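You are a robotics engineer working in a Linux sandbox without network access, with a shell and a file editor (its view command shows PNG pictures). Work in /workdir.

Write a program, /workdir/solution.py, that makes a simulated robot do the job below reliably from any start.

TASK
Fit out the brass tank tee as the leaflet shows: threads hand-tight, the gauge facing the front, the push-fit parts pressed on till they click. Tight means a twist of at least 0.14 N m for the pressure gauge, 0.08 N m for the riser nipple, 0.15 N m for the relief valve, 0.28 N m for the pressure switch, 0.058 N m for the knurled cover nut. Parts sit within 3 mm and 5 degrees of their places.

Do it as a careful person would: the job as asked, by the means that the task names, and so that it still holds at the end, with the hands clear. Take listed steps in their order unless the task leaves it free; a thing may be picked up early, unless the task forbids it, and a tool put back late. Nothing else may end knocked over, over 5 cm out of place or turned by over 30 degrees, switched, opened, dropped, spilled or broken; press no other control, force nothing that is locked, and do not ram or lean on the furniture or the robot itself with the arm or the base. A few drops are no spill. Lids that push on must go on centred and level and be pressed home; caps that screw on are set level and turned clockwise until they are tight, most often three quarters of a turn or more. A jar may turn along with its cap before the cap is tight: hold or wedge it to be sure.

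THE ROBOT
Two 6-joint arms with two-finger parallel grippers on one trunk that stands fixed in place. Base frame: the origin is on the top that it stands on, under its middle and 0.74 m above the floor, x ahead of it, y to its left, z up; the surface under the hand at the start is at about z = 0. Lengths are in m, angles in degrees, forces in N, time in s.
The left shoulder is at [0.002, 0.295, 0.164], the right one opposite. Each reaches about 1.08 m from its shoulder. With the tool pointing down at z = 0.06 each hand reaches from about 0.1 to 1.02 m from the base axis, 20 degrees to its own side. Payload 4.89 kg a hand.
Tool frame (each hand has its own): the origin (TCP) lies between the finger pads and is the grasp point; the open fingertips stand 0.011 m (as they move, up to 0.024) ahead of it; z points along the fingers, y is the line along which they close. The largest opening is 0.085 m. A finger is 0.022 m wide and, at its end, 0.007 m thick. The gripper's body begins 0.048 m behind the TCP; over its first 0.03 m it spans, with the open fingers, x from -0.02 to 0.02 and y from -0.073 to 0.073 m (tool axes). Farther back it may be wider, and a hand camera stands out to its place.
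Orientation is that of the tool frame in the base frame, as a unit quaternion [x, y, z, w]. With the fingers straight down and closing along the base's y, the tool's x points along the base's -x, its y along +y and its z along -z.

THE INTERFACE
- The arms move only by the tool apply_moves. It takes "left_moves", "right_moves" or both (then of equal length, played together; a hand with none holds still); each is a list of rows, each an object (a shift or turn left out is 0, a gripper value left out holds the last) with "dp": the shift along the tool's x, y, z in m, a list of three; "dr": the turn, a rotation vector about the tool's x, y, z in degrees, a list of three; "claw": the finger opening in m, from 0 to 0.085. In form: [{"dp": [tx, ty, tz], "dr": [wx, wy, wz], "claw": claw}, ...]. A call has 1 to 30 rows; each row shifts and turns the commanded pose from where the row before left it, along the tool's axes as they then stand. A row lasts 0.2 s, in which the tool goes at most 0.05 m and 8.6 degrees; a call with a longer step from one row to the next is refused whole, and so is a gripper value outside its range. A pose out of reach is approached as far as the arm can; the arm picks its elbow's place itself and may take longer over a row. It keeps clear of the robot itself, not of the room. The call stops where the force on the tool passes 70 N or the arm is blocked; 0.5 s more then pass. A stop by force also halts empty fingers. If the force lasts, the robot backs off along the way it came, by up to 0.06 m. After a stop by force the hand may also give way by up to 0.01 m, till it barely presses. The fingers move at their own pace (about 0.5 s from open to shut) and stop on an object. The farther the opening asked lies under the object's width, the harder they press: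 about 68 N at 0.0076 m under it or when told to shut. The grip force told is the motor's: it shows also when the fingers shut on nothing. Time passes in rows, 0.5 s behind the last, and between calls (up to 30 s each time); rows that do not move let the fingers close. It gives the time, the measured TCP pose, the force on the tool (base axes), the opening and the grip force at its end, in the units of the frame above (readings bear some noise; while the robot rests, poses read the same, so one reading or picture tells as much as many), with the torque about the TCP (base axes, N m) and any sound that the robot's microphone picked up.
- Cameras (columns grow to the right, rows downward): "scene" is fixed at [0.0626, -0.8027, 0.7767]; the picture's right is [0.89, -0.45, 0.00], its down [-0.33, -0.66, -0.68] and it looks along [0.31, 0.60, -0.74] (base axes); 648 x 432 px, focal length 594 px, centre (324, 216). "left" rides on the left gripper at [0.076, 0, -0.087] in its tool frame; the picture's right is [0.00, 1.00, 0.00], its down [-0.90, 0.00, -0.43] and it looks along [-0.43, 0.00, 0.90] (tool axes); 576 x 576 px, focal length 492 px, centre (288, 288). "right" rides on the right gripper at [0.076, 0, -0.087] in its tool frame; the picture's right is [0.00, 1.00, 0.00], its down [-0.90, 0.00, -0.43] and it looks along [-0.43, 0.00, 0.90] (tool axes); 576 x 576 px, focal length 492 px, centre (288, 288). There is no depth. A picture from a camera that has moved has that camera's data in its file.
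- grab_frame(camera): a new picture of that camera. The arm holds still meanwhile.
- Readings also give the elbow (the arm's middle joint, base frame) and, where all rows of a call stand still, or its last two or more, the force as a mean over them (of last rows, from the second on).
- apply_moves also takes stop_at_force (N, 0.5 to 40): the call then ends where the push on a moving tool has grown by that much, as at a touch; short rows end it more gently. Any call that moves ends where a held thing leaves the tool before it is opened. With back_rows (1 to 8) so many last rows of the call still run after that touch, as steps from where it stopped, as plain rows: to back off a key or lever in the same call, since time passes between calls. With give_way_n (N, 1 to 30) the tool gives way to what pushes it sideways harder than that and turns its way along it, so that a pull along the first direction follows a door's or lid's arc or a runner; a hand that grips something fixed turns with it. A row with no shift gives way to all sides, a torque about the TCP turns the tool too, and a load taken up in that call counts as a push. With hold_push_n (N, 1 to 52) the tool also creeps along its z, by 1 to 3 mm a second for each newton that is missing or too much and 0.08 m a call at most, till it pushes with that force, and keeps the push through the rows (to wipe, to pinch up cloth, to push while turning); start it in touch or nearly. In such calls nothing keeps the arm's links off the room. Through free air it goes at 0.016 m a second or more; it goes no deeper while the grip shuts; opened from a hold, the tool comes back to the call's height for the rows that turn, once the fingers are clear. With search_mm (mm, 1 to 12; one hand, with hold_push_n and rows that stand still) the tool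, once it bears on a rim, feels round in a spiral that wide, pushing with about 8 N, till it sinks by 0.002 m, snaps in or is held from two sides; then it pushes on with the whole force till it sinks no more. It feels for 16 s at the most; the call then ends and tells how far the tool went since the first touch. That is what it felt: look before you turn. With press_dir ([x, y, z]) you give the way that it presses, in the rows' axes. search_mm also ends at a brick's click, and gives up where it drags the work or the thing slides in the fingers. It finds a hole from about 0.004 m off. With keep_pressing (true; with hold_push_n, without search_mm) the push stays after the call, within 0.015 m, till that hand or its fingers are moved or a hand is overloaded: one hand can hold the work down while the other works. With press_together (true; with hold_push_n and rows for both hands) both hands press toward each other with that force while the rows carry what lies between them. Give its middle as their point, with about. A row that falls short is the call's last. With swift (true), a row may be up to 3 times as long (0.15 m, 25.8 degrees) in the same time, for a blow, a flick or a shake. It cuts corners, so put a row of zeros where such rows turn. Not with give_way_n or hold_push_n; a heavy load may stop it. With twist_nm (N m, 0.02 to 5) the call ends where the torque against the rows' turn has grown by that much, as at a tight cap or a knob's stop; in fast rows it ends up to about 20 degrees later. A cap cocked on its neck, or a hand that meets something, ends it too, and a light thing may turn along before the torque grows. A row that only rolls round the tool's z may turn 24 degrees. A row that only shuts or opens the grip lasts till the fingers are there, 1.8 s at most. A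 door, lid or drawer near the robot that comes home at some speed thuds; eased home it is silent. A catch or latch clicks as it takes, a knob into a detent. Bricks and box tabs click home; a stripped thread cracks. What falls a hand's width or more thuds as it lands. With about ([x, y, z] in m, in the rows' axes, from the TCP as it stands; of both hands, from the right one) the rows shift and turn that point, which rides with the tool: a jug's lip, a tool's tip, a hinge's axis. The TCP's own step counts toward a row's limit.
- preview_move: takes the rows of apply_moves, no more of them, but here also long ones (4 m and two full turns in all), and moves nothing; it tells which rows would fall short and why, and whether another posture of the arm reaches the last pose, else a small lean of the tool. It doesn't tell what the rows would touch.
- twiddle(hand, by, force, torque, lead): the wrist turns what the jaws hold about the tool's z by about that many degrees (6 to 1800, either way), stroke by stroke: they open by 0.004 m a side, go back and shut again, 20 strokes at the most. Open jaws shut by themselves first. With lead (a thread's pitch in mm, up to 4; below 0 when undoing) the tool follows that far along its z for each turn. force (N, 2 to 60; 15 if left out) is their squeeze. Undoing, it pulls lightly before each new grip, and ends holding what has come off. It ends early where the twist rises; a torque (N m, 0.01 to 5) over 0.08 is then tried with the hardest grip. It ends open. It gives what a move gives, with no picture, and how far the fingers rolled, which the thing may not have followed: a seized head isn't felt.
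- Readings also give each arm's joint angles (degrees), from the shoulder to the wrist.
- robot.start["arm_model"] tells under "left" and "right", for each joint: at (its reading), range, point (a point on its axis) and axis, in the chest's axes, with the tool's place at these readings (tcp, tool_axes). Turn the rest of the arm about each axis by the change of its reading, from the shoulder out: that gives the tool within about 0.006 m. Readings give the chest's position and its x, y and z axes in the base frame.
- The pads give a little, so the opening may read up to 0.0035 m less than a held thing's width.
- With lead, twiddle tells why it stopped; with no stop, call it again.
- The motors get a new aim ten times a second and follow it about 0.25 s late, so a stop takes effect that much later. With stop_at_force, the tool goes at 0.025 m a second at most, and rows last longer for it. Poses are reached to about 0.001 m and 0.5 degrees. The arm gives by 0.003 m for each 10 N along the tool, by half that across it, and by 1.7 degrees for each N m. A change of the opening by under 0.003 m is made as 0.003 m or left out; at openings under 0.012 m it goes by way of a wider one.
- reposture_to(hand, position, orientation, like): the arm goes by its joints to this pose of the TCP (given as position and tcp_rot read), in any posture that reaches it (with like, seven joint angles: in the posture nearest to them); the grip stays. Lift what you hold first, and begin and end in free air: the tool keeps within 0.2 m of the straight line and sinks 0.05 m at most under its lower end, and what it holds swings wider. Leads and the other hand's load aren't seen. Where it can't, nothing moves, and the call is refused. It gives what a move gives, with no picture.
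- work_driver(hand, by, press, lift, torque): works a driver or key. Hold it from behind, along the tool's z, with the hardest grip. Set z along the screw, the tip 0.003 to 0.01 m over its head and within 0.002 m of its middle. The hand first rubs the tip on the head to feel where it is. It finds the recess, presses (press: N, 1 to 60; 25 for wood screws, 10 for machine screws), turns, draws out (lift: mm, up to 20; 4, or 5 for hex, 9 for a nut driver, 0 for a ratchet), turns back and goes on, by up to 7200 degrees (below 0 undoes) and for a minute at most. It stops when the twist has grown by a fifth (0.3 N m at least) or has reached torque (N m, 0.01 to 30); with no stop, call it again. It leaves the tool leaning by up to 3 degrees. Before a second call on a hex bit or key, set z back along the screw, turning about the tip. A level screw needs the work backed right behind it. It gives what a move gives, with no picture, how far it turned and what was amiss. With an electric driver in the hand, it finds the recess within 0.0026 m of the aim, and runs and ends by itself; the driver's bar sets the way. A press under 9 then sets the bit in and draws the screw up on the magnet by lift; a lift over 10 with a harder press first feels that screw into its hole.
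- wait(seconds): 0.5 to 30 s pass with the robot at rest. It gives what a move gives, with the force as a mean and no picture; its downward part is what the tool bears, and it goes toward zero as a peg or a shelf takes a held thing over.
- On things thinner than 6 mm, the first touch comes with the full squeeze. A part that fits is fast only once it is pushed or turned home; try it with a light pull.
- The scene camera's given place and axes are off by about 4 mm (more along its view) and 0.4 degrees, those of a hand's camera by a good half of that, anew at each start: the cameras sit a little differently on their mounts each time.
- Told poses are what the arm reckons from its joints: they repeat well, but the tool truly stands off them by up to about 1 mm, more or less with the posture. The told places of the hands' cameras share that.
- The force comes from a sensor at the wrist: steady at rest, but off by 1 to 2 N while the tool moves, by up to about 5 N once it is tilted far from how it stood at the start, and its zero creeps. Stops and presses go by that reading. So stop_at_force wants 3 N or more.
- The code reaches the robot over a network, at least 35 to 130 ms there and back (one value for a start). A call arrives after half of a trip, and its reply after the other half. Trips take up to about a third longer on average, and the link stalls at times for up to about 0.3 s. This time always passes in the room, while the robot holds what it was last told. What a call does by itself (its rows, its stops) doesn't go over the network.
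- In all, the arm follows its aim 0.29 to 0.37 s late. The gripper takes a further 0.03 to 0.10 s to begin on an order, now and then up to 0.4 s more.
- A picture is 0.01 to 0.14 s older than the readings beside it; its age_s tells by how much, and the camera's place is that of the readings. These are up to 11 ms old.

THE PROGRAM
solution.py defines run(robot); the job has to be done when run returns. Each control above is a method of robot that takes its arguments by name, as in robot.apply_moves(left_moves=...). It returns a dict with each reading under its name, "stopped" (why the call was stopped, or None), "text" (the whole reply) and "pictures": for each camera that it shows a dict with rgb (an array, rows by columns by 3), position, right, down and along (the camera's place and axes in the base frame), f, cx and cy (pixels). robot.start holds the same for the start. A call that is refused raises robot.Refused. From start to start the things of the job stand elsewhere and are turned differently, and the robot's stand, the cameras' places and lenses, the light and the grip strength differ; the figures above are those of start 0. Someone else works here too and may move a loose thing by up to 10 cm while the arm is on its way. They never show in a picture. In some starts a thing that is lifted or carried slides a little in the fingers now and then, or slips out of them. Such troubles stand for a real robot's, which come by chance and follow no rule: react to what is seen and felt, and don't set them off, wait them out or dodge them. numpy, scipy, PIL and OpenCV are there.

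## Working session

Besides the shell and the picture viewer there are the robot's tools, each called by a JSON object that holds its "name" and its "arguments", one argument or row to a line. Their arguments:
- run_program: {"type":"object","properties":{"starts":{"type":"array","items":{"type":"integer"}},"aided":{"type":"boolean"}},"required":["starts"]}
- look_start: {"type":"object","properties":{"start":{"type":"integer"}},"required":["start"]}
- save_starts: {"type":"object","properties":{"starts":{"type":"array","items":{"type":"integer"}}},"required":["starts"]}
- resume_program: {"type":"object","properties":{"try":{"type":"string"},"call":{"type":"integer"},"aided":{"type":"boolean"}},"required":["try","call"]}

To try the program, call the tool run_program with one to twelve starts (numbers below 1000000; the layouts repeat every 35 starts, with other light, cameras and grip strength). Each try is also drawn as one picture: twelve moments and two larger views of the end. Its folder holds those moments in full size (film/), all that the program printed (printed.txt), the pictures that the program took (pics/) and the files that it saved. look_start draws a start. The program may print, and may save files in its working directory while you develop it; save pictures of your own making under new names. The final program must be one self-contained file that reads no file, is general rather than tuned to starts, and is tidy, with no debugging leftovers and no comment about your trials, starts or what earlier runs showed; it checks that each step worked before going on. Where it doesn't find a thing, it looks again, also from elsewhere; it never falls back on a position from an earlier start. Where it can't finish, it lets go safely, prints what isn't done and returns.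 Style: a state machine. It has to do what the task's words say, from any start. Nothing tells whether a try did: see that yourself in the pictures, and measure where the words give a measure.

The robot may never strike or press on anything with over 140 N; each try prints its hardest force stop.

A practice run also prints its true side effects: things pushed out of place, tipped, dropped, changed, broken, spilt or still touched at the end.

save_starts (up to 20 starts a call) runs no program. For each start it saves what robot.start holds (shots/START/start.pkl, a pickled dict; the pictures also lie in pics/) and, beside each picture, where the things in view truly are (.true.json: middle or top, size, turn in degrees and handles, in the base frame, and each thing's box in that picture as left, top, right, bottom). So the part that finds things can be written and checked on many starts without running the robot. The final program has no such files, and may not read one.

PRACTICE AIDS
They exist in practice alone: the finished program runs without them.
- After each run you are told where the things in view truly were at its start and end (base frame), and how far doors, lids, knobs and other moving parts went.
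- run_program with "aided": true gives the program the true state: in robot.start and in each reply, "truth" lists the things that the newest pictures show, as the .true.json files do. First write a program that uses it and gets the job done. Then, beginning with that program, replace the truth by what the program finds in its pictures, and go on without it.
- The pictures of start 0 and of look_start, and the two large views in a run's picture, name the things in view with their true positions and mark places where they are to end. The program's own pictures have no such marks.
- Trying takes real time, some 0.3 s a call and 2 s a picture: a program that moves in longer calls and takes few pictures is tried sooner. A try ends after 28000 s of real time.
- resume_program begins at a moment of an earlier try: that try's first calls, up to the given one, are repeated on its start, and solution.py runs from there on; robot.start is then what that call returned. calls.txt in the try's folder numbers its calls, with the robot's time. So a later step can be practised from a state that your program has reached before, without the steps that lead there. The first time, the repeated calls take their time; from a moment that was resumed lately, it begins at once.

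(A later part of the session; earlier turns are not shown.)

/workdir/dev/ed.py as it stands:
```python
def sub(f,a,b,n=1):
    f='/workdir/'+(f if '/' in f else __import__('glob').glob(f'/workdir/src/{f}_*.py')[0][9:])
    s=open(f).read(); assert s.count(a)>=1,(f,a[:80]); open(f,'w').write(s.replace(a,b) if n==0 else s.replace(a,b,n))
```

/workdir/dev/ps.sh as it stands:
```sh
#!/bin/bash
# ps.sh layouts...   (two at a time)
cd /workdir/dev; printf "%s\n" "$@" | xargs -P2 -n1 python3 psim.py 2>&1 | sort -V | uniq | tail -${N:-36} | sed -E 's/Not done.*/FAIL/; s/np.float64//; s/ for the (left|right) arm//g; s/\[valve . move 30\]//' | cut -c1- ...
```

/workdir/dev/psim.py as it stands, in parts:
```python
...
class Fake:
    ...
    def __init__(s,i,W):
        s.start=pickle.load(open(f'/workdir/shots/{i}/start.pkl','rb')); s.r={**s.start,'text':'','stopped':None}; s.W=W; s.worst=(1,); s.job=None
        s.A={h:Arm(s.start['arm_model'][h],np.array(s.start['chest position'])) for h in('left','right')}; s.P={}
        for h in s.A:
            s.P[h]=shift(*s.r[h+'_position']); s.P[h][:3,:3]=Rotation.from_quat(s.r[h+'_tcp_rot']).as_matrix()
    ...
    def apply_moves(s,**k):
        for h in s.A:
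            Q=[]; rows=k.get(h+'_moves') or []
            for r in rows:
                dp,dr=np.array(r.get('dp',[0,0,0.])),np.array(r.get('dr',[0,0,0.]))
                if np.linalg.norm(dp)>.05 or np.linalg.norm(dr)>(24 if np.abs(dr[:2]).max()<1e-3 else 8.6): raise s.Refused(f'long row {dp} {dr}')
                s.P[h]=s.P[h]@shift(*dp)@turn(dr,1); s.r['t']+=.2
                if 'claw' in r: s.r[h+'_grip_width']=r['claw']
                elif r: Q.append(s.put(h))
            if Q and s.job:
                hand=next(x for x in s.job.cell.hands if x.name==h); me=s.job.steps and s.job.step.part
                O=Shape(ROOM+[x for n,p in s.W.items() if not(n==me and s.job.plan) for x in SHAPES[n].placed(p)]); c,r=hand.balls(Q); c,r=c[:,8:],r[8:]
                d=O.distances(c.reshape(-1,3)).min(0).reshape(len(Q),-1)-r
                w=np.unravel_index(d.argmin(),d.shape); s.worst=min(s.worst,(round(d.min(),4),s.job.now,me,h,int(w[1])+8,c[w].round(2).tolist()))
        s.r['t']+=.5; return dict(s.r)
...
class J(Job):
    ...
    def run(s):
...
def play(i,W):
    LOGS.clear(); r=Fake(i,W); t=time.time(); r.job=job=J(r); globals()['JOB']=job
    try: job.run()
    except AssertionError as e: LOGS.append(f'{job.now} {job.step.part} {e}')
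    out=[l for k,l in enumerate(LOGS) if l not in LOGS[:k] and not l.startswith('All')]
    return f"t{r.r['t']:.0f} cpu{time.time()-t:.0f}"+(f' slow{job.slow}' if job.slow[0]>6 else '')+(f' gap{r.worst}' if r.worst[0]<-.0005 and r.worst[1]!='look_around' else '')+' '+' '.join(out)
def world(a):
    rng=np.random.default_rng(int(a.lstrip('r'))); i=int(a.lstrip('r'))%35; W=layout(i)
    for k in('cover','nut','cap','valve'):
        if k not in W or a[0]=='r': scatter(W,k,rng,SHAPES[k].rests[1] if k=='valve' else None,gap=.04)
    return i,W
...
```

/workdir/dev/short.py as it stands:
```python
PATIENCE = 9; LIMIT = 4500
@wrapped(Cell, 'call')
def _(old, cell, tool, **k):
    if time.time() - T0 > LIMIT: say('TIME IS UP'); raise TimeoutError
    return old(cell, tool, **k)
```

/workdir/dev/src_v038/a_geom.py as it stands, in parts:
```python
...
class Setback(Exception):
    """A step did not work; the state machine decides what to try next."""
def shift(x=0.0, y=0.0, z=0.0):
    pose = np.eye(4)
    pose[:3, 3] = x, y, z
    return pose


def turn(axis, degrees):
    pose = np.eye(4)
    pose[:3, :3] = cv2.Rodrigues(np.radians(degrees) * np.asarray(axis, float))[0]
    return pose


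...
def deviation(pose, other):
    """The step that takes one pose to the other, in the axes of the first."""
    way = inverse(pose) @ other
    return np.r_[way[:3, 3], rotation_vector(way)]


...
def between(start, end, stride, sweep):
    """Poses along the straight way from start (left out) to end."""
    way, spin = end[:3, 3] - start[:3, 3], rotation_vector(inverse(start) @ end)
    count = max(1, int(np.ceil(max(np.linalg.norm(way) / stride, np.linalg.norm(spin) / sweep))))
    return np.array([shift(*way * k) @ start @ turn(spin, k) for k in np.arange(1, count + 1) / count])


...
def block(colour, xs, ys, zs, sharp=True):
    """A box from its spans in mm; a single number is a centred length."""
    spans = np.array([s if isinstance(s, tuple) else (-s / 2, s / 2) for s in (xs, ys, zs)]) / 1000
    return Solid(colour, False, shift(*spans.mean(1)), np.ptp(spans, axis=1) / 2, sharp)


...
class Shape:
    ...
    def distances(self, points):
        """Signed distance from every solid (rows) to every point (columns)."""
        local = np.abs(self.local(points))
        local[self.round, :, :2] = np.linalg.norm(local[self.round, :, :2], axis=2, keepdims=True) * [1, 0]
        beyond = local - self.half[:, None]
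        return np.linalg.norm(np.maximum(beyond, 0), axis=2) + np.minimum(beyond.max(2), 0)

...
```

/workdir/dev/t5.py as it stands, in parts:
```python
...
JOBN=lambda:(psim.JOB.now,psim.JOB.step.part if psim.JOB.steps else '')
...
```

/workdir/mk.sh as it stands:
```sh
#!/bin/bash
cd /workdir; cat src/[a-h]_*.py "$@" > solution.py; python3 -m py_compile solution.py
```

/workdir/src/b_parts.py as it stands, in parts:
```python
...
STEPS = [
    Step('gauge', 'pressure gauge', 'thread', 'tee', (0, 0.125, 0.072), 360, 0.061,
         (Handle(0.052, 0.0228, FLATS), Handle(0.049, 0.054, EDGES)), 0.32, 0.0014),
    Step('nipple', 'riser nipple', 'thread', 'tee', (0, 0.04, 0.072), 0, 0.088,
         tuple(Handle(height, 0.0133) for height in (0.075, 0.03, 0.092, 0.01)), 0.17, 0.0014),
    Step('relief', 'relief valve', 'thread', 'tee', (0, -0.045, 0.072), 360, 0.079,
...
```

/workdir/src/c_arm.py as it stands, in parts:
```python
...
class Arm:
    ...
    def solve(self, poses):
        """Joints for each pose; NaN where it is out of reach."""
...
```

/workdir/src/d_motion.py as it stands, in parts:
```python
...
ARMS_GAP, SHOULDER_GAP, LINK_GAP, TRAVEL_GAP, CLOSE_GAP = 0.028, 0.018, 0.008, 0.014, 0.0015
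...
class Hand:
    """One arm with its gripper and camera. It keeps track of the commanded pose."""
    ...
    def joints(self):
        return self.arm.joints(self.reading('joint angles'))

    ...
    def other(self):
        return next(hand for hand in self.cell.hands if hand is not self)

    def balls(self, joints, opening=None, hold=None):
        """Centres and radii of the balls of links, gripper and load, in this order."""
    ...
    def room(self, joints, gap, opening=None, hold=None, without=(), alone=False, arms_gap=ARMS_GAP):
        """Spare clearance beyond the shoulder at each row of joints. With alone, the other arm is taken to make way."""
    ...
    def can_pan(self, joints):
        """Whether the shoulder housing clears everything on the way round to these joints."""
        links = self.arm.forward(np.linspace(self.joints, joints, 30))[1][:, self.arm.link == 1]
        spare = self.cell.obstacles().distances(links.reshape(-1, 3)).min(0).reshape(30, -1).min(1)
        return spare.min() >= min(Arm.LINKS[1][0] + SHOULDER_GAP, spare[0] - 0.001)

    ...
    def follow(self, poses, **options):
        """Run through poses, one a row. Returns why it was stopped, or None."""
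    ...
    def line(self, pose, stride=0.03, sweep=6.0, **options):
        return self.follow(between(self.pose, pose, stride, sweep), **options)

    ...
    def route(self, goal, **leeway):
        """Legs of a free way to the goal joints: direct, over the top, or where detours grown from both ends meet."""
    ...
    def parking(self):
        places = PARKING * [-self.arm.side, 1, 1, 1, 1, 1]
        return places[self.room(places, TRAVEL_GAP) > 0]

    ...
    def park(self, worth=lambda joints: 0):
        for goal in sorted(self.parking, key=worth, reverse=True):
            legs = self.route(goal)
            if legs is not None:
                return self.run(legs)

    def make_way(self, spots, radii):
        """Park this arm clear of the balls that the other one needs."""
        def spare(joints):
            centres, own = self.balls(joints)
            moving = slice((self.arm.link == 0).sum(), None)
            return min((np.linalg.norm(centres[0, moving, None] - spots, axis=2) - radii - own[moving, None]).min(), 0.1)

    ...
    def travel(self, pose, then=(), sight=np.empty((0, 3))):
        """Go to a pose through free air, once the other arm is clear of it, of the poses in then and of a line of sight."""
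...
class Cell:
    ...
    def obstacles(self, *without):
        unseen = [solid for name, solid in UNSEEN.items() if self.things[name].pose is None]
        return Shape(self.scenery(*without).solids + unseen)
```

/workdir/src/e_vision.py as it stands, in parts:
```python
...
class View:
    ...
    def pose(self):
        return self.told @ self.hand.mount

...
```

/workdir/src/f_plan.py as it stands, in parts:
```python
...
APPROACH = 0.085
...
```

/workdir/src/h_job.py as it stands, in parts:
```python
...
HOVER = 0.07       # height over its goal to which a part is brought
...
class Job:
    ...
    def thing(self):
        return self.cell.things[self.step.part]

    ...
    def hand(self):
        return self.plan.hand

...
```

View /workdir/runs/039_start74/film.png

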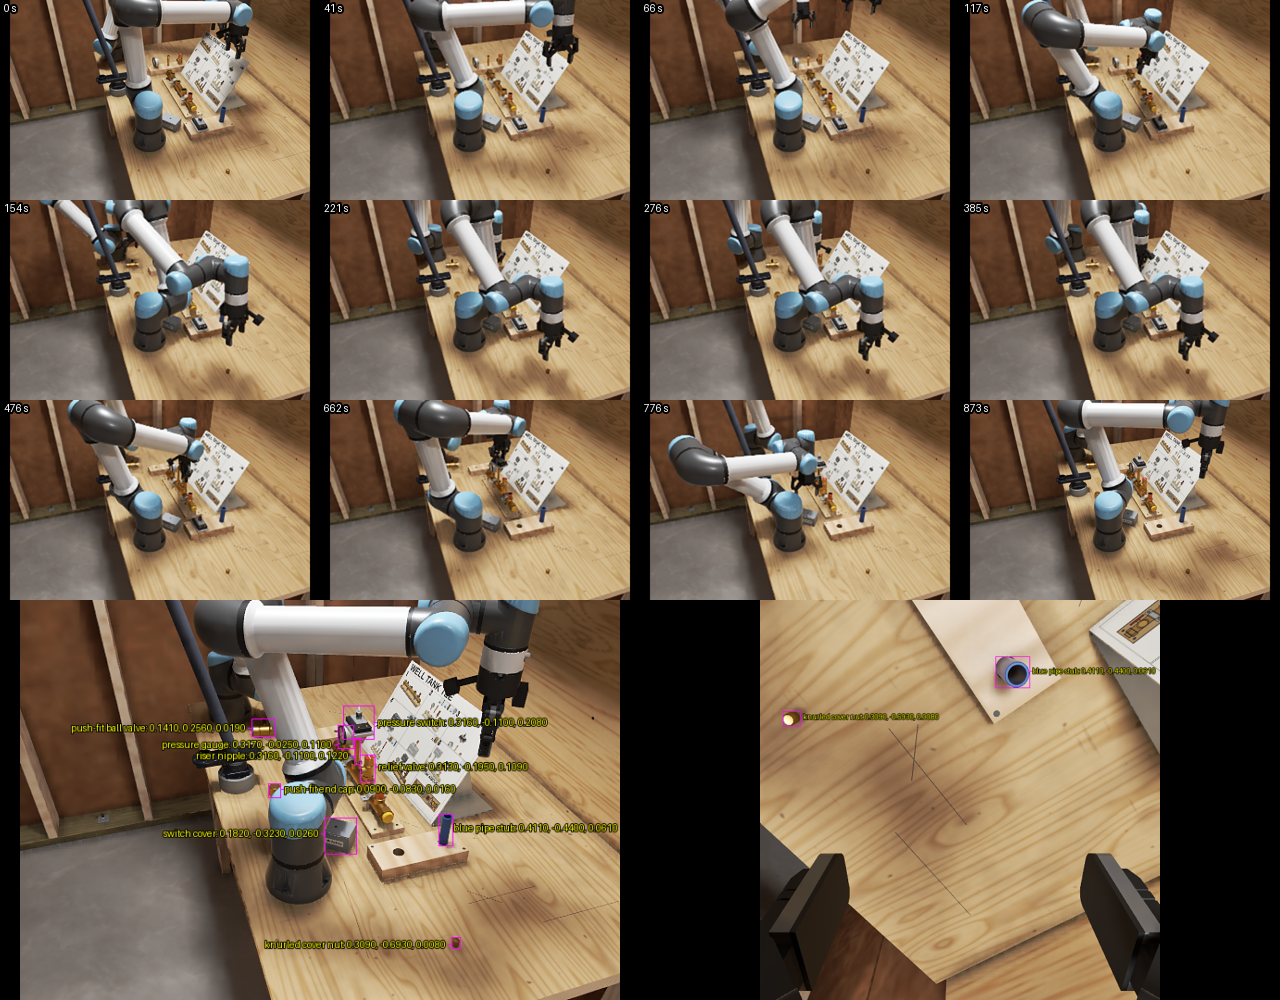

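```bash
cd /workdir; grep -v '^    \|^find\|^choose\|^recover' runs/039_start52/log.txt | sed -n '/pick valve/,$p' | cut -c1-170 | grep -v END | head -50; grep -h '^check\|^release' runs/039_start64/log.txt | cut -c1-80 | grep release
```

```text
pick valve left t=975 real=1102 
carry valve left t=993 real=1118 lag271.5 h71.9 w0.0344
set_down valve left t=1009 real=1139 lag0.3 h49.8 w0.0340
  plan False grip [ -2.7 -10.   72. ] y-104.8 up[ 0.87  0.   -0.5 ] goal [366.2 503.5  -0. ] y90.0 up[0. 0. 1.]
pick valve left t=1017 real=1148 
carry valve left t=1032 real=1163 lag48.0 h87.5 w0.0336
set_down valve left t=1042 real=1178 lag-0.1 h49.8 w0.0336
  plan True grip [ 0.  0. 76.] y-60.1 up[ 0.  0. -1.] goal [ 316.4 -174.6   83. ] y0.0 up[ 0. -0.  1.]
pick valve left t=1050 real=1187 
SETBACK pick the valve slipped out of the fingers true [0.368, 0.496, 0.042] y89 t2 z0.0
  located valve 62 [366.3 505.5   0. ] y90.7 up[ 0. -0.  1.] true [0.366, 0.497, 0.041] y91 t0 z0.0
  plan True grip [ 0.  0. 76.] y-30.7 up[ 0.  0. -1.] goal [ 316.4 -174.6   83. ] y0.0 up[ 0. -0.  1.]
pick valve left t=1098 real=1254 
carry valve left t=1127 real=1279 lag90.4 h-10.7 w0.0348
slide_on valve left t=1142 real=1298 lag0.1 h49.7 w0.0348
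press valve left t=1146 real=1303 lag0.1 h1.1 w0.0348
release valve left t=1158 real=1314 
check valve left t=1161 real=1316 
  plan True grip [ 0.  0. 98.] y-15.0 up[ 0.  0. -1.] goal [ 316.4 -174.6  140. ] y45.1 up[0. 0. 1.]
pick pipe right t=1161 real=1317 
carry pipe right t=1185 real=1338 lag315.1 h-62.1 w0.0220
slide_on pipe right t=1190 real=1345 lag0.2 h50.0 w0.0220
press pipe right t=1212 real=1371 lag0.6 h1.2 w0.0220
release pipe right t=1221 real=1380 
check pipe right t=1224 real=1382 
  plan True grip [ 0.  0. 27.] y-5.6 up[ 0.  0. -1.] goal [ 316.4 -174.6  225. ] y-44.9 up[0. 0. 1.]
pick cap left t=1224 real=1384 
carry cap left t=1239 real=1399 lag50.2 h-151.9 w0.0336
SETBACK carry the cap slipped out of the fingers true [0.506, 0.314, 0.016] y102 t0 z0.0
  located cap 76 [506.6 314.1  -0.3] y4.0 up[0. 0. 1.] true [0.506, 0.314, 0.016] y102 t0 z0.0
  plan True grip [ 0.  0. 27.] y26.0 up[ 0.  0. -1.] goal [ 316.4 -174.6  225. ] y-89.9 up[0. 0. 1.]
pick cap left t=1271 real=1443 
carry cap left t=1293 real=1461 lag93.8 h-153.5 w0.0340
SETBACK carry the cap slipped out of the fingers true [0.515, 0.315, 0.016] y59 t0 z0.0
  located cap 81 [515.5 315.3  -0.2] y-18.4 up[-0.  0.  1.] true [0.515, 0.315, 0.016] y59 t0 z0.0
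  plan True grip [ 0.  0. 27.] y18.4 up[ 0.  0. -1.] goal [ 316.4 -174.6  225. ] y-89.9 up[0. 0. 1.]
pick cap left t=1317 real=1495 
carry cap left t=1340 real=1513 lag71.5 h-152.8 w0.0328
slide_on cap left t=1355 real=1534 lag0.1 h49.6 w0.0328
press cap left t=1360 real=1539 lag0.1 h1.3 w0.0328
release cap left t=1370 real=1547 
check cap left t=1373 real=1549 
finish [] left t=1373 real=1550 
release gauge left t=275 real=306 lag-0.0 h1.7 w0.0231
release nipple left t=406 real=455 lag-12.6 h1.5 w0.0133
release relief right t=549 real=602 lag-0.8 h2.3 w0.0252
release switch right t=719 real=776 lag-0.2 h1.9 w0.0461
release cover right t=757 real=817 lag-0.0 h-0.5 w0.0559
release nut right t=970 real=1070 lag-12.0 h2.1 w0.0148
release valve right t=1200 real=1336 
release pipe right t=1238 real=1374 
release cap right t=1280 real=1421 
```

```bash
cd /workdir/dev; cat > e1.py <<'E'
from ed import sub
sub('d', "PARKING = np.array([(pan, lean, 85 - lean, 85, 0, 0) for pan in (35, 50, 20, 70, 5, 95, 125, -15) for lean in (-20, -40)], float)",
 "PARKING = np.array([(pan, lean, 85 - lean, 85, 0, 0) for lean in (-20, -40, 8) for pan in (35, 50, 20, 70, 5, 95, 125, -15, 150)], float)")
sub('d', """        legs = self.route(joints[0], alone=True)
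        if legs is not None:
            centres, radii = self.balls(np.concatenate([joints[~np.isnan(joints[:, 0])], *(leg[::2] for leg in legs)]))
            self.other.make_way(np.r_[centres.reshape(-1, 3), sight], np.r_[np.tile(radii, len(centres)), np.zeros(len(sight))])
            legs = self.route(joints[0]) or self.route(joints[0], arms_gap=ARMS_GAP / 3)
        if legs is None:
            raise Setback(f'no free way for the {self.name} arm')
        self.run(legs)
""", """        for arms_gap in (ARMS_GAP, ARMS_GAP / 2):
            legs = self.route(joints[0], alone=True)
            if legs is None:
                break
            centres, radii = self.balls(np.concatenate([joints[~np.isnan(joints[:, 0])], *(leg[::2] for leg in legs)]))
            self.other.make_way(np.r_[centres.reshape(-1, 3), sight], np.r_[np.tile(radii, len(centres)), np.zeros(len(sight))])
            legs = self.route(joints[0], arms_gap=arms_gap)
            if legs is not None:
                return self.run(legs)
            self.park()
        raise Setback(f'no free way for the {self.name} arm')

    def withdraw(self):
        \"\"\"Draw the hand back along its fingers, as far as the arm reaches.\"\"\"
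        poses = between(self.pose, self.pose @ shift(z=-APPROACH), 0.015, 1)
        self.follow(poses[~np.isnan(self.arm.solve(poses)[:, 0])])
""")
sub('d', "ARMS_GAP, SHOULDER_GAP,", "APPROACH = 0.085  # the straight run of a hand to and from a part\nARMS_GAP, SHOULDER_GAP,")
sub('f', "APPROACH = 0.085\n", "")
sub('h', "        hand.line(hand.pose @ shift(z=-APPROACH), 0.01)\n", "        hand.withdraw()\n")
sub('h', "        self.hand.line(self.hand.pose @ shift(z=-APPROACH), 0.02)\n        track", "        self.hand.withdraw()\n        track")
sub('h', """            if self.hand.pose[2, 3] < 0.33:
                self.hand.line(self.hand.pose @ shift(z=-APPROACH), 0.02)
""", """            if min(np.linalg.norm((self.hand.pose - place)[:3, 3]) for place in (self.thing.pose, self.plan.goal)) < 0.15:
                self.hand.withdraw()
""")
sub('h', "                    hand.line(hand.pose @ shift(z=-APPROACH), 0.02)\n", "                    hand.withdraw()\n")
sub('h', """            errors = [deviation(pose, self.thing.pose @ plan.grip) for hand, pose in self.tried if hand is plan.hand]
            if all(np.linalg.norm(error[:3]) > 0.006 or np.linalg.norm(error[3:]) > 25 for error in errors):
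""", """            errors = [deviation(pose, self.thing.pose @ plan.grip) for hand, pose in self.tried if hand is plan.hand]
            shifts, turns = np.linalg.norm(np.reshape(errors, (-1, 2, 3)), axis=2).T
            if ((shifts > 0.006) | (turns > 25)).all() and not (plan.width and (shifts < 0.04).sum() >= 3):
""")
E
python3 e1.py; cat > t8.py <<'E'
import sys; sys.argv=sys.argv[:1]
from psim import *
for xy in ((.182,-.323),(.182,-.363),(.19,-.33),(.15,-.29),(.2,-.4)):
    i,W=world('4'); W['cover']=shift(*xy)@turn(Z,-130); print(xy,play(i,W),flush=True)
E
python3 t8.py | cut -c1-300
```

```text
(0.182, -0.323) t492 cpu25 slow(12, 'pick') [cover l 20] [valve l move 20] [valve r move 30] [valve r 10]
(0.182, -0.363) t525 cpu29 slow(7, 'pick') [cover r shove [0.  0.1]] [cover l 10] [valve l move 20] [valve r move 30] [valve r 10]
(0.19, -0.33) t531 cpu47 slow(23, 'carry') [cover l 10] [valve l move 20] [valve r move 30]
(0.15, -0.29) t503 cpu25 [cover l 20] [valve l move 20] [valve r move 30] [valve r 10]
(0.2, -0.4) t502 cpu38 slow(10, 'carry') [cover l 10] [valve l move 20] [valve r move 30] [valve r 10]
```

```bash
cd /workdir/dev; cat > e1.py <<'E'
from ed import sub
sub('d', """            legs = self.route(joints[0], arms_gap=arms_gap)
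            if legs is not None:
""", """            crowded = self.room(joints, -1, arms_gap=arms_gap) < np.minimum(self.room(joints, -1, alone=True), 0)
            legs = None if crowded.any() else self.route(joints[0], arms_gap=arms_gap)
            if legs is not None:
""")
sub('dev/psim.py', "                w=np.unravel_index(d.argmin(),d.shape);", "                c2,r2=hand.other.balls(hand.other.joints); s.arms=min(s.arms,(round((np.linalg.norm(c[:,:,None]-c2[0],axis=3)-r[:,None]-r2).min()*1000),s.job.now,me)) if s.job.now!='look_around' else s.arms\n                w=np.unravel_index(d.argmin(),d.shape);")
sub('dev/psim.py', "s.worst=(1,);", "s.worst=(1,); s.arms=(999,);")
sub('dev/psim.py', """+' '+' '.join(out)""", """+(f' arms{r.arms}' if r.arms[0]<27 else '')+' '+' '.join(out)""")
E
python3 e1.py; python3 t8.py | cut -c1-300;  time N=60 W=200 ./ps.sh $(seq 0 34) 2>&1 | sed 's/\[valve . move 0\]/V0/; s/\[valve . move [0-9]*\]/V/g; s/\[[a-z]* . [123]0\]//g' | grep 'slow\|arms\|:\|shove\|move'
```

```text
(0.182, -0.323) t492 cpu27 slow(13, 'pick') [cover l 20] [valve l move 20] [valve r move 30] [valve r 10]
(0.182, -0.363) t530 cpu38 slow(9, 'pick') arms(22, 'pick', 'valve') [cover r shove [0.  0.1]] [cover l 10] [valve l move 20] [valve r move 30] [valve r 10]
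(0.19, -0.33) t531 cpu47 slow(22, 'carry') [cover l 10] [valve l move 20] [valve r move 30]
(0.15, -0.29) t507 cpu28 slow(8, 'pick') arms(22, 'pick', 'valve') [cover l 20] [valve l move 20] [valve r move 30] [valve r 10]
(0.2, -0.4) t513 cpu69 slow(35, 'carry') arms(9, 'pick', 'cover') [cover l 10] [valve l move 20] [valve r move 30] [valve r 10]
Still running in the background as job /tmp/bash_jobs.1000/f58810d65e2c (pid 7810).
```

```bash
sleep 60; cat /tmp/bash_jobs.1000/f58810d65e2c/rc 2>/dev/null; tail -n +6 /tmp/bash_jobs.1000/f58810d65e2c/stdout; cat /tmp/bash_jobs.1000/f58810d65e2c/stderr; pgrep -fa psim | head
```

```text
0
2 t497 cpu73 slow(41, 'carry') arms(21, 'pick', 'switch') switch/pick: no free way   V0 
3 t467 cpu71 slow(39, 'carry') arms(21, 'pick', 'switch') switch/pick: no free way  
4 t515 cpu37 slow(15, 'pick') [cover r shove [0.   0.05]]  V  
5 t494 cpu21 slow(8, 'carry')   V0 
8 t431 cpu68 slow(40, 'carry') arms(21, 'pick', 'switch') switch/pick: no free way   
16 t431 cpu11 arms(12, 'release', 'nipple') 
17 t477 cpu15 [cover r move 20] V0 
18 t451 cpu17 arms(23, 'carry', 'valve')   V  
20 t472 cpu63 slow(36, 'carry') arms(21, 'pick', 'switch') switch/pick: no free way  V 
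26 t469 cpu66 slow(39, 'carry') arms(21, 'pick', 'switch') switch/pick: no free way    
27 t473 cpu20  nut/pick: no free way   
28 t436 cpu64 slow(38, 'carry') arms(21, 'pick', 'switch') switch/pick: no free way  V
29 t460 cpu17 [valve r shove [ 0.   -0.05]] 
30 t490 cpu62 slow(35, 'carry') arms(21, 'pick', 'switch') switch/pick: no free way    V0  
31 t456 cpu61 slow(37, 'carry') arms(21, 'pick', 'switch') switch/pick: no free way   
33 t471 cpu15 nut/pick: no free way V0 

real	7m57.201s
user	15m21.806s
sys	0m19.270s
```

```bash
cd /workdir/dev; cat > e1.py <<'E'
from ed import sub
sub('c', "(0.06, 4), (0.042, 12)", "(0.06, 4), (0.042, 10)")
sub('c', "(bend + 0.2 * outer, bend + 1.1 * outer),\n                (bend + inner, knuckle + 0.23 * (knuckle - bend) + inner), (knuckle", "(bend + 0.2 * outer, bend + 1.1 * outer), (bend + inner, knuckle + inner),\n                (knuckle")
sub('d', """        things = self.cell.obstacles(*without).distances(centres[:, link > 1].reshape(-1, 3)).min(0)
        gaps = [things.reshape(len(centres), -1) - padded[link > 1]]
""", """        # The forearm needs room beyond the wrist as well.
        overhang = np.einsum('k,nkj->nj', [-0.23, 1.23], centres[:, link == 4][:, [0, -1]])
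        things = self.cell.obstacles(*without).distances(np.concatenate([centres[:, link > 1], overhang[:, None]], axis=1).reshape(-1, 3))
        gaps = [things.min(0).reshape(len(centres), -1) - np.r_[padded[link > 1], 0.05]]
""")
E
python3 e1.py; time N=60 W=200 ./ps.sh 2 3 4 16 18 27 33 29 2>&1 | sed 's/\[valve . move 0\]/V0/; s/\[valve . move [0-9]*\]/V/g'; python3 t5.py 27 33 | cut -c1-200
```

```text
2 t514 cpu35 slow(12, 'carry') switch/pick: no free way [cover r 20] V0 
3 t475 cpu68 slow(40, 'carry') arms(21, 'pick', 'switch') switch/pick: no free way [switch l 20] 
4 t507 cpu38 slow(12, 'pick') arms(16, 'pick', 'valve') [cover r shove [-0.03  0.1 ]] V  [valve r 10]
16 t431 cpu10 arms(12, 'release', 'nipple') 
18 t429 cpu10 [switch r 10] [nut r 10] V  [valve r 10]
27 t468 cpu19 [nut r 10] nut/pick: no free way [nut l 30]  [cap r 10]
29 t459 cpu16 [valve r shove [ 0.   -0.05]] 
33 t471 cpu15 nut/pick: no free way V0 
27 t468 cpu19 [nut r 10] nut/pick: no free way for the right arm [nut l 30] [valve l move 30] [cap r 10]
33 t471 cpu15 nut/pick: no free way for the left arm [valve l move 0] [valve l move 30]
real	1m55.329s
user	3m27.543s
sys	0m5.464s
```

```bash
cd /workdir/dev; cat > t9.py <<'E'
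import sys; A=sys.argv[1:]; sys.argv=sys.argv[:1]
from t5 import *
oldp=Hand.park
def park(h,worth=None):
    if worth is None: 
        if JOBN()[0] not in('look_around','finish'): print(JOBN(),'self park',h.name)
        return oldp(h)
    if JOBN()==WATCH:
        print(' other',h.name,h.joints.round(),f'now {worth(h.joints):.3f}',[(int(g[0]),int(g[1]),round(worth(g)*1000),int(h.can_pan(g))) for g in sorted(h.parking,key=worth,reverse=True)[:12]])
    oldp(h,worth)
    if JOBN()==WATCH: print('   ->',h.joints.round())
Hand.park=park; Hand.route=old
for a,part in (('3','switch'),('27','nut'),('33','nut')):
    WATCH=('pick',part); W=world(a); print(a,W[1][part][:3,3],W[1]['cover'][:3,3]); m.STEPS[:]=STEPS; print(play(*W))
E
python3 t9.py | cut -c1-330
```

```text
3 [ 0.2463 -0.39    0.02  ] [ 0.364 -0.559  0.   ]
 other right [ 30. -23. 126. 103.   0. -90.] now -0.066 [(-150, 8, 53, 0), (-125, 8, 24, 0), (-150, -20, 9, 0), (-35, -20, 8, 1), (-20, -20, 0, 1), (-50, -20, -24, 1), (-50, -40, -31, 1), (-50, 8, -48, 1), (-5, -20, -51, 1), (-95, 8, -51, 0), (-125, -20, -57, 0), (-70, -20, -58, 0)]
   -> [-35. -20. 105.  85.   0.  -0.]
('pick', 'switch') self park left
 other right [-35. -20. 105.  85.   0.  -0.] now 0.008 [(-150, 8, 53, 0), (-125, 8, 24, 0), (-150, -20, 9, 0), (-35, -20, 8, 1), (-20, -20, -9, 1), (-50, -20, -24, 1), (-50, -40, -31, 1), (-50, 8, -48, 1), (-95, 8, -51, 0), (-125, -20, -57, 0), (-70, -20, -58, 0), (-70, -40, -58, 0)]
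   -> [-35. -20. 105.  85.   0.  -0.]
('pick', 'switch') self park left
 other right [-35. -20. 105.  85.   0.  -0.] now -0.039 [(-150, 8, 47, 0), (-20, -20, -8, 1), (-125, 8, -20, 0), (-5, -20, -26, 1), (-35, -20, -39, 1), (-50, -40, -41, 1), (-70, -40, -58, 0), (-95, 8, -58, 0), (-50, -20, -60, 1), (15, -20, -60, 1), (-70, 8, -64, 0), (-35, -40, -72, 1)]
   -> [-20. -20. 105.  85.   0.  -0.]
('pick', 'switch') self park left
 other right [-20. -20. 105.  85.   0.  -0.] now -0.012 [(-150, 8, 47, 0), (-35, -20, 10, 1), (-150, -20, 9, 0), (-20, -20, -12, 1), (-125, 8, -20, 0), (-50, -20, -24, 1), (-50, -40, -31, 1), (-50, 8, -48, 1), (-95, 8, -51, 0), (-5, -20, -52, 1), (15, -40, -56, 1), (-125, -20, -57, 0)]
   -> [-35. -20. 105.  85.   0.  -0.]
('pick', 'switch') self park left
 other right [-35. -20. 105.  85.   0.  -0.] now -0.005 [(-150, 8, 71, 0), (-125, 8, 49, 0), (-20, -20, 11, 1), (-35, -20, -5, 1), (-95, 8, -14, 0), (-150, -20, -26, 0), (-35, -40, -31, 1), (-50, -20, -39, 1), (-50, -40, -39, 1), (-5, -20, -41, 1), (-50, 8, -46, 1), (-20, -40, -59, 1)]
   -> [-20. -20. 105.  85.   0.  -0.]
('pick', 'switch') self park left
 other right [-20. -20. 105.  85.   0.  -0.] now 0.027 [(-150, 8, 71, 0), (-125, 8, 49, 0), (-20, -20, 27, 1), (-150, -20, 14, 0), (-35, -20, -5, 1), (-35, -40, -5, 1), (-125, -20, -9, 0), (-95, 8, -14, 0), (-5, -20, -15, 1), (-50, -20, -39, 1), (-50, -40, -39, 1), (-20, -40, -43, 1)]
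   -> [-20. -20. 105.  85.   0.  -0.]
t475 cpu62 slow(36, 'carry') arms(21, 'pick', 'switch') switch/pick: no free way for the left arm [switch l 20] [valve r move 30]
27 [0.1844 0.4268 0.    ] [ 0.325 -0.667  0.   ]
 other left [ 35. -20. 105.  85.  -0.   0.] now -0.021 [(20, -20, 5, 1), (35, -20, -21, 1), (50, -40, -29, 1), (5, -20, -45, 1), (50, -20, -54, 1), (35, -40, -55, 1), (20, -40, -55, 1), (150, -40, -59, 1), (-15, -40, -63, 1), (-15, -20, -67, 1), (70, -40, -67, 1), (5, -40, -68, 1)]
   -> [ 20. -20. 105.  85.  -0.   0.]
('pick', 'nut') self park right
 other left [ 20. -20. 105.  85.  -0.   0.] now -0.010 [(20, -20, -10, 1), (35, -20, -21, 1), (5, -20, -42, 1), (50, -40, -46, 1), (50, -20, -54, 1), (-15, -40, -61, 1), (70, -40, -67, 1), (35, -40, -70, 1), (20, -40, -74, 1), (-15, -20, -76, 1), (5, -40, -77, 1), (150, -40, -77, 1)]
   -> [ 20. -20. 105.  85.  -0.   0.]
('pick', 'nut') self park right
 other left [ 20. -20. 105.  85.  -0.   0.] now -0.030 [(35, -20, -8, 1), (20, -20, -30, 1), (50, -20, -44, 1), (5, -20, -50, 1), (50, -40, -54, 1), (70, -40, -59, 1), (-15, -40, -61, 1), (35, -40, -63, 1), (150, -40, -66, 1), (20, -40, -68, 1), (5, -40, -75, 1), (-15, -20, -81, 1)]
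   -> [ 35. -20. 105.  85.  -0.   0.]
('pick', 'nut') self park right
 other left [ 35. -20. 105.  85.  -0.   0.] now -0.008 [(35, -20, -8, 1), (50, -20, -44, 1), (20, -20, -46, 1), (50, -40, -56, 1), (-15, -40, -57, 1), (70, -40, -59, 1), (35, -40, -63, 1), (5, -20, -70, 1), (5, -40, -76, 1), (150, -40, -78, 1), (20, -40, -79, 1), (-15, -20, -80, 1)]
   -> [ 35. -20. 105.  85.  -0.   0.]
('pick', 'nut') self park right
t468 cpu19 [nut r 10] nut/pick: no free way for the right arm [nut l 30] [valve l move 30] [cap r 10]
33 [ 0.216 -0.427  0.   ] [ 0.101 -0.171  0.   ]
 other right [ 42.  -3.  98.  95.  -0. -48.] now -0.074 [(-150, 8, 9, 1), (-150, -20, -23, 1), (-35, -20, -24, 1), (-125, 8, -32, 1), (-20, -20, -42, 1), (15, -40, -50, 1), (-35, -40, -51, 1), (-50, -20, -57, 1), (-50, -40, -59, 1), (-70, -40, -67, 1), (-5, -20, -70, 1), (-5, -40, -72, 1)]
   -> [-150.    8.   77.   85.    0.    0.]
('pick', 'nut') self park left
 other right [-150.    8.   77.   85.    0.    0.] now 0.009 [(-150, 8, 9, 1), (-150, -20, -23, 1), (-35, -20, -24, 1), (-20, -20, -25, 1), (-125, 8, -32, 1), (-50, -40, -47, 1), (-5, -20, -53, 1), (15, -40, -54, 1), (-50, -20, -57, 1), (-35, -40, -59, 1), (-70, -40, -67, 1), (15, -20, -71, 1)]
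   -> [-150.    8.   77.   85.    0.    0.]
('pick', 'nut') self park left
 other right [-150.    8.   77.   85.    0.    0.] now 0.027 [(-150, 8, 27, 1), (-125, 8, -20, 1), (-35, -20, -20, 1), (-20, -20, -23, 1), (-150, -20, -23, 1), (-35, -40, -48, 1), (-50, -40, -53, 1), (-50, -20, -57, 1), (-5, -20, -60, 1), (15, -40, -65, 1), (-70, -40, -67, 1), (-20, -40, -73, 1)]
   -> [-150.    8.   77.   85.    0.    0.]
('pick', 'nut') self park left
 other right [-150.    8.   77.   85.    0.    0.] now 0.027 [(-150, 8, 27, 1), (-125, 8, -20, 1), (-35, -20, -20, 1), (-20, -20, -22, 1), (-150, -20, -23, 1), (-35, -40, -50, 1), (-5, -20, -55, 1), (-50, -40, -56, 1), (-50, -20, -57, 1), (15, -40, -58, 1), (-5, -40, -67, 1), (-70, -40, -67, 1)]
   -> [-150.    8.   77.   85.    0.    0.]
t471 cpu16 nut/pick: no free way for the left arm [valve l move 0] [valve l move 30]
```

```bash
cd /workdir/dev; cat > e1.py <<'E'
from ed import sub
sub('a', "from scipy.spatial import ConvexHull", "from scipy.spatial import ConvexHull, KDTree")
sub('d', "PARKING = np.array([(pan, lean, 85 - lean, 85, 0, 0) for lean in (-20, -40, 8) for pan in (35, 50, 20, 70, 5, 95, 125, -15, 150)], float)",
"""PARKING = np.array([(pan, lean, slope - lean, slope, 0, roll) for roll, slope, lean, pan in product(
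    (0, 110, -110), (85, 60, 35), (-20, -40, 8), (35, 50, 20, 70, 5, 95, 125, -15, 150, -35))], float)""")
sub('d', "the shelf, the camera post and the arms' feet.", "the shelf, the post, the scene camera and the arms' feet.")
sub('d', "@ turn(Y, -14)),\n", "@ turn(Y, -14)), block('dark', (0, 120), (-870, -740), (710, 840)),\n")
sub('d', """    def park(self, worth=lambda joints: 0):
        for goal in sorted(self.parking, key=worth, reverse=True):
            legs = self.route(goal)
""", """    def park(self, places=None):
        for goal in islice(filter(self.can_pan, self.parking if places is None else places), 8):
            legs = self.route(goal)
""")
sub('d', """        def spare(joints):
            centres, own = self.balls(joints)
            moving = slice((self.arm.link == 0).sum(), None)
            return min((np.linalg.norm(centres[0, moving, None] - spots, axis=2) - radii - own[moving, None]).min(), 0.1)

        if spare(self.joints) < 0.05:
            self.park(spare)
""", """        def spare(joints):
            centres, own = self.balls(joints)
            apart, nearest = KDTree(spots).query(centres, 6)
            return ((apart - radii[nearest]).min(2) - own)[:, (self.arm.link == 0).sum():].min(1)

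        now = spare(self.joints)[0]
        if now < 0.05:
            places = self.parking
            gains = np.minimum(spare(places), 0.08) - now - np.linspace(0.002, 0.012, len(places))
            self.park(places[np.argsort(-gains)[:(gains > 0).sum()]])
""")
sub('d', "        for joints in self.parking:\n            if np.abs", "        for joints in self.parking[:20]:\n            if np.abs")
sub('h', "hand.travel(shift(z=HOVER) @ tool, [tool @ turn(Z, roll) for roll in range(0, 360, 45)])", "hand.travel(shift(z=HOVER) @ tool, [shift(z=up) @ tool @ turn(Z, roll) for up, roll in product((0, HOVER), range(0, 360, 45))])")
E
python3 e1.py; time N=60 W=200 ./ps.sh 2 3 4 16 18 27 33 29 8 5 2>&1 | sed 's/\[valve . move 0\]/V0/; s/\[valve . move [0-9]*\]/V/g'
```

```text
2 t515 cpu19 [cover r 20] V0 
3 t507 cpu20 
4 t502 cpu28 slow(9, 'pick') [cover r shove [-0.03  0.1 ]] V  [valve r 10]
5 t483 cpu21 [switch r 10] [nut r 30] V0 
8 t445 cpu15 [nut r 20] 
16 t457 cpu15 
18 t447 cpu14 [switch r 10] [nut r 10] V  [valve r 10]
27 t453 cpu15 [nut r 10]  [cap r 10]
29 t469 cpu20 [valve r shove [ 0.   -0.05]] 
33 t452 cpu14 V0 
real	1m41.523s
user	2m51.900s
sys	0m9.553s
```

```bash
cd /workdir/dev; time N=60 W=220 timeout 560 ./ps.sh $(seq -f r%g 100 123) 2>&1 | sed 's/\[valve . move 0\]/V0/; s/\[valve . move [0-9]*\]/V/g; s/\[[a-z]* . [123]0\]//g' | grep 'slow\|arms\|:\|shove\|move'; cd ..; ./mk.sh dev/spy.py dev/short.py
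```

```text
r100 t471 cpu47 slow(23, 'carry') V
r102 t510 cpu23 [cover r shove [-0.03 -0.1 ]] V  
r108 t495 cpu26 [cover l move 50] 
r110 t471 cpu26 slow(12, 'carry')   
r111 t467 cpu25 slow(12, 'pick')   
r113 t525 cpu30 slow(15, 'pick') switch/pick: no free way   V0 
r119 t530 cpu91 slow(25, 'choose_grip')  V   [cap r move 50] 
real	4m27.494s
user	8m7.713s
sys	0m20.623s
```

{"name": "run_program", "arguments": {
  "starts": [179,38,62,75],
  "aided": true
}}

```text
start 179: the simulator could not run this start; take another

start 38: the program ran to its end; ended at 1157 s after 500 calls; force stops 0; side effects: none; picture: runs/040_start38/film.png
truly, at the start (base frame, m): switch cover middle [0.364, -0.559, 0.026], turned 104.0 degrees; pressure gauge middle [0.216, 0.19, 0.067], turned -90.0 degrees; relief valve middle [0.373, 0.19, 0.067], turned -90.0 degrees; riser nipple middle [0.296, 0.19, 0.057], turned -90.0 degrees; pressure switch middle [0.246, -0.39, 0.064], turned -90.0 degrees; push-fit ball valve middle [0.428, 0.099, 0.019], turned 14.0 degrees; blue pipe stub middle [0.361, -0.39, 0.061], turned -90.0 degrees; leaflet middle [0.571, -0.216, 0.133], turned -72.0 degrees
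truly, at the end (base frame, m): switch cover middle [0.267, -0.06, 0.218], turned -88.0 degrees; pressure gauge middle [0.266, 0.025, 0.11], turned -90.0 degrees; relief valve middle [0.263, -0.145, 0.109], turned -90.0 degrees; riser nipple middle [0.266, -0.06, 0.122], turned -135.0 degrees; pressure switch middle [0.266, -0.06, 0.208], turned -87.0 degrees; push-fit ball valve middle [0.428, 0.099, 0.019], turned 14.0 degrees; blue pipe stub middle [0.361, -0.39, 0.061], turned -90.0 degrees; push-fit end cap middle [0.274, 0.302, 0.016], turned -54.0 degrees; leaflet middle [0.571, -0.216, 0.133], turned -72.0 degrees
pressure switch: the left arm did not get there: out of reach
pressure switch: the left arm did not get there: out of reach
pressure switch: the left arm did not get there: out of reach
ball valve: the left arm did not get there: out of reach
ball valve: the left arm did not get there: out of reach
ball valve: the left arm did not get there: out of reach
ball valve: the left arm did not get there: out of reach
ball valve: the left arm did not get there: out of reach
ball valve: the left arm did not get there: out of reach
ball valve: the left arm did not get there: out of reach
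ball valve: the left arm did not get there: out of reach
ball valve: the left arm did not get there: out of reach
Not done: ball valve, blue pipe, end cap

start 62: the program ran to its end; ended at 1157 s after 497 calls; force stops 0; side effects: none; picture: runs/040_start62/film.png
truly, at the start (base frame, m): switch cover middle [0.325, -0.667, 0.026], turned -114.0 degrees; pressure gauge middle [0.266, 0.09, 0.067], turned -90.0 degrees; relief valve middle [0.423, 0.09, 0.067], turned -90.0 degrees; riser nipple middle [0.346, 0.09, 0.057], turned -90.0 degrees; pressure switch middle [0.296, -0.49, 0.064], turned -90.0 degrees; push-fit ball valve middle [0.419, 0.319, 0.019], turned 23.0 degrees; blue pipe stub middle [0.411, -0.49, 0.061], turned -90.0 degrees; push-fit end cap middle [0.18, 0.005, 0.016], turned 109.0 degrees; leaflet middle [0.611, -0.097, 0.133], turned -92.0 degrees
truly, at the end (base frame, m): switch cover middle [0.317, -0.16, 0.218], turned 92.0 degrees; pressure gauge middle [0.317, -0.075, 0.11], turned -90.0 degrees; relief valve middle [0.313, -0.245, 0.109], turned -89.0 degrees; riser nipple middle [0.316, -0.16, 0.122], turned -136.0 degrees; pressure switch middle [0.316, -0.16, 0.208], turned 92.0 degrees; knurled cover nut middle [0.316, -0.16, 0.252], turned 151.0 degrees; push-fit ball valve middle [0.308, -0.325, 0.124], turned -89.0 degrees; blue pipe stub middle [0.316, -0.325, 0.195], turned -45.0 degrees; push-fit end cap middle [0.316, -0.325, 0.241], turned -32.0 degrees
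All parts are fitted.

start 75: the program ran to its end; ended at 1352 s after 552 calls; force stops 0; side effects: none; picture: runs/040_start75/film.png
truly, at the start (base frame, m): switch cover middle [0.504, -0.587, 0.026], turned 156.0 degrees; pressure gauge middle [0.216, 0.09, 0.067], turned -90.0 degrees; relief valve middle [0.373, 0.09, 0.067], turned -90.0 degrees; riser nipple middle [0.296, 0.09, 0.057], turned -90.0 degrees; push-fit ball valve middle [0.111, -0.007, 0.019], turned -155.0 degrees; blue pipe stub middle [0.361, -0.49, 0.061], turned -90.0 degrees; push-fit end cap middle [0.34, 0.173, 0.016], turned 136.0 degrees; leaflet middle [0.499, -0.219, 0.133], turned -99.0 degrees
truly, at the end (base frame, m): switch cover middle [0.266, -0.161, 0.218], turned -90.0 degrees; pressure gauge middle [0.267, -0.075, 0.11], turned -90.0 degrees; relief valve middle [0.263, -0.245, 0.109], turned -90.0 degrees; riser nipple middle [0.266, -0.16, 0.122], turned -136.0 degrees; pressure switch middle [0.266, -0.16, 0.208], turned -90.0 degrees; knurled cover nut middle [0.266, -0.16, 0.252], turned -76.0 degrees; push-fit ball valve middle [0.258, -0.325, 0.124], turned -90.0 degrees; blue pipe stub middle [0.266, -0.325, 0.195], turned -42.0 degrees; push-fit end cap middle [0.266, -0.325, 0.241], turned 48.0 degrees; leaflet middle [0.499, -0.219, 0.133], turned -99.0 degrees
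All parts are fitted.
```

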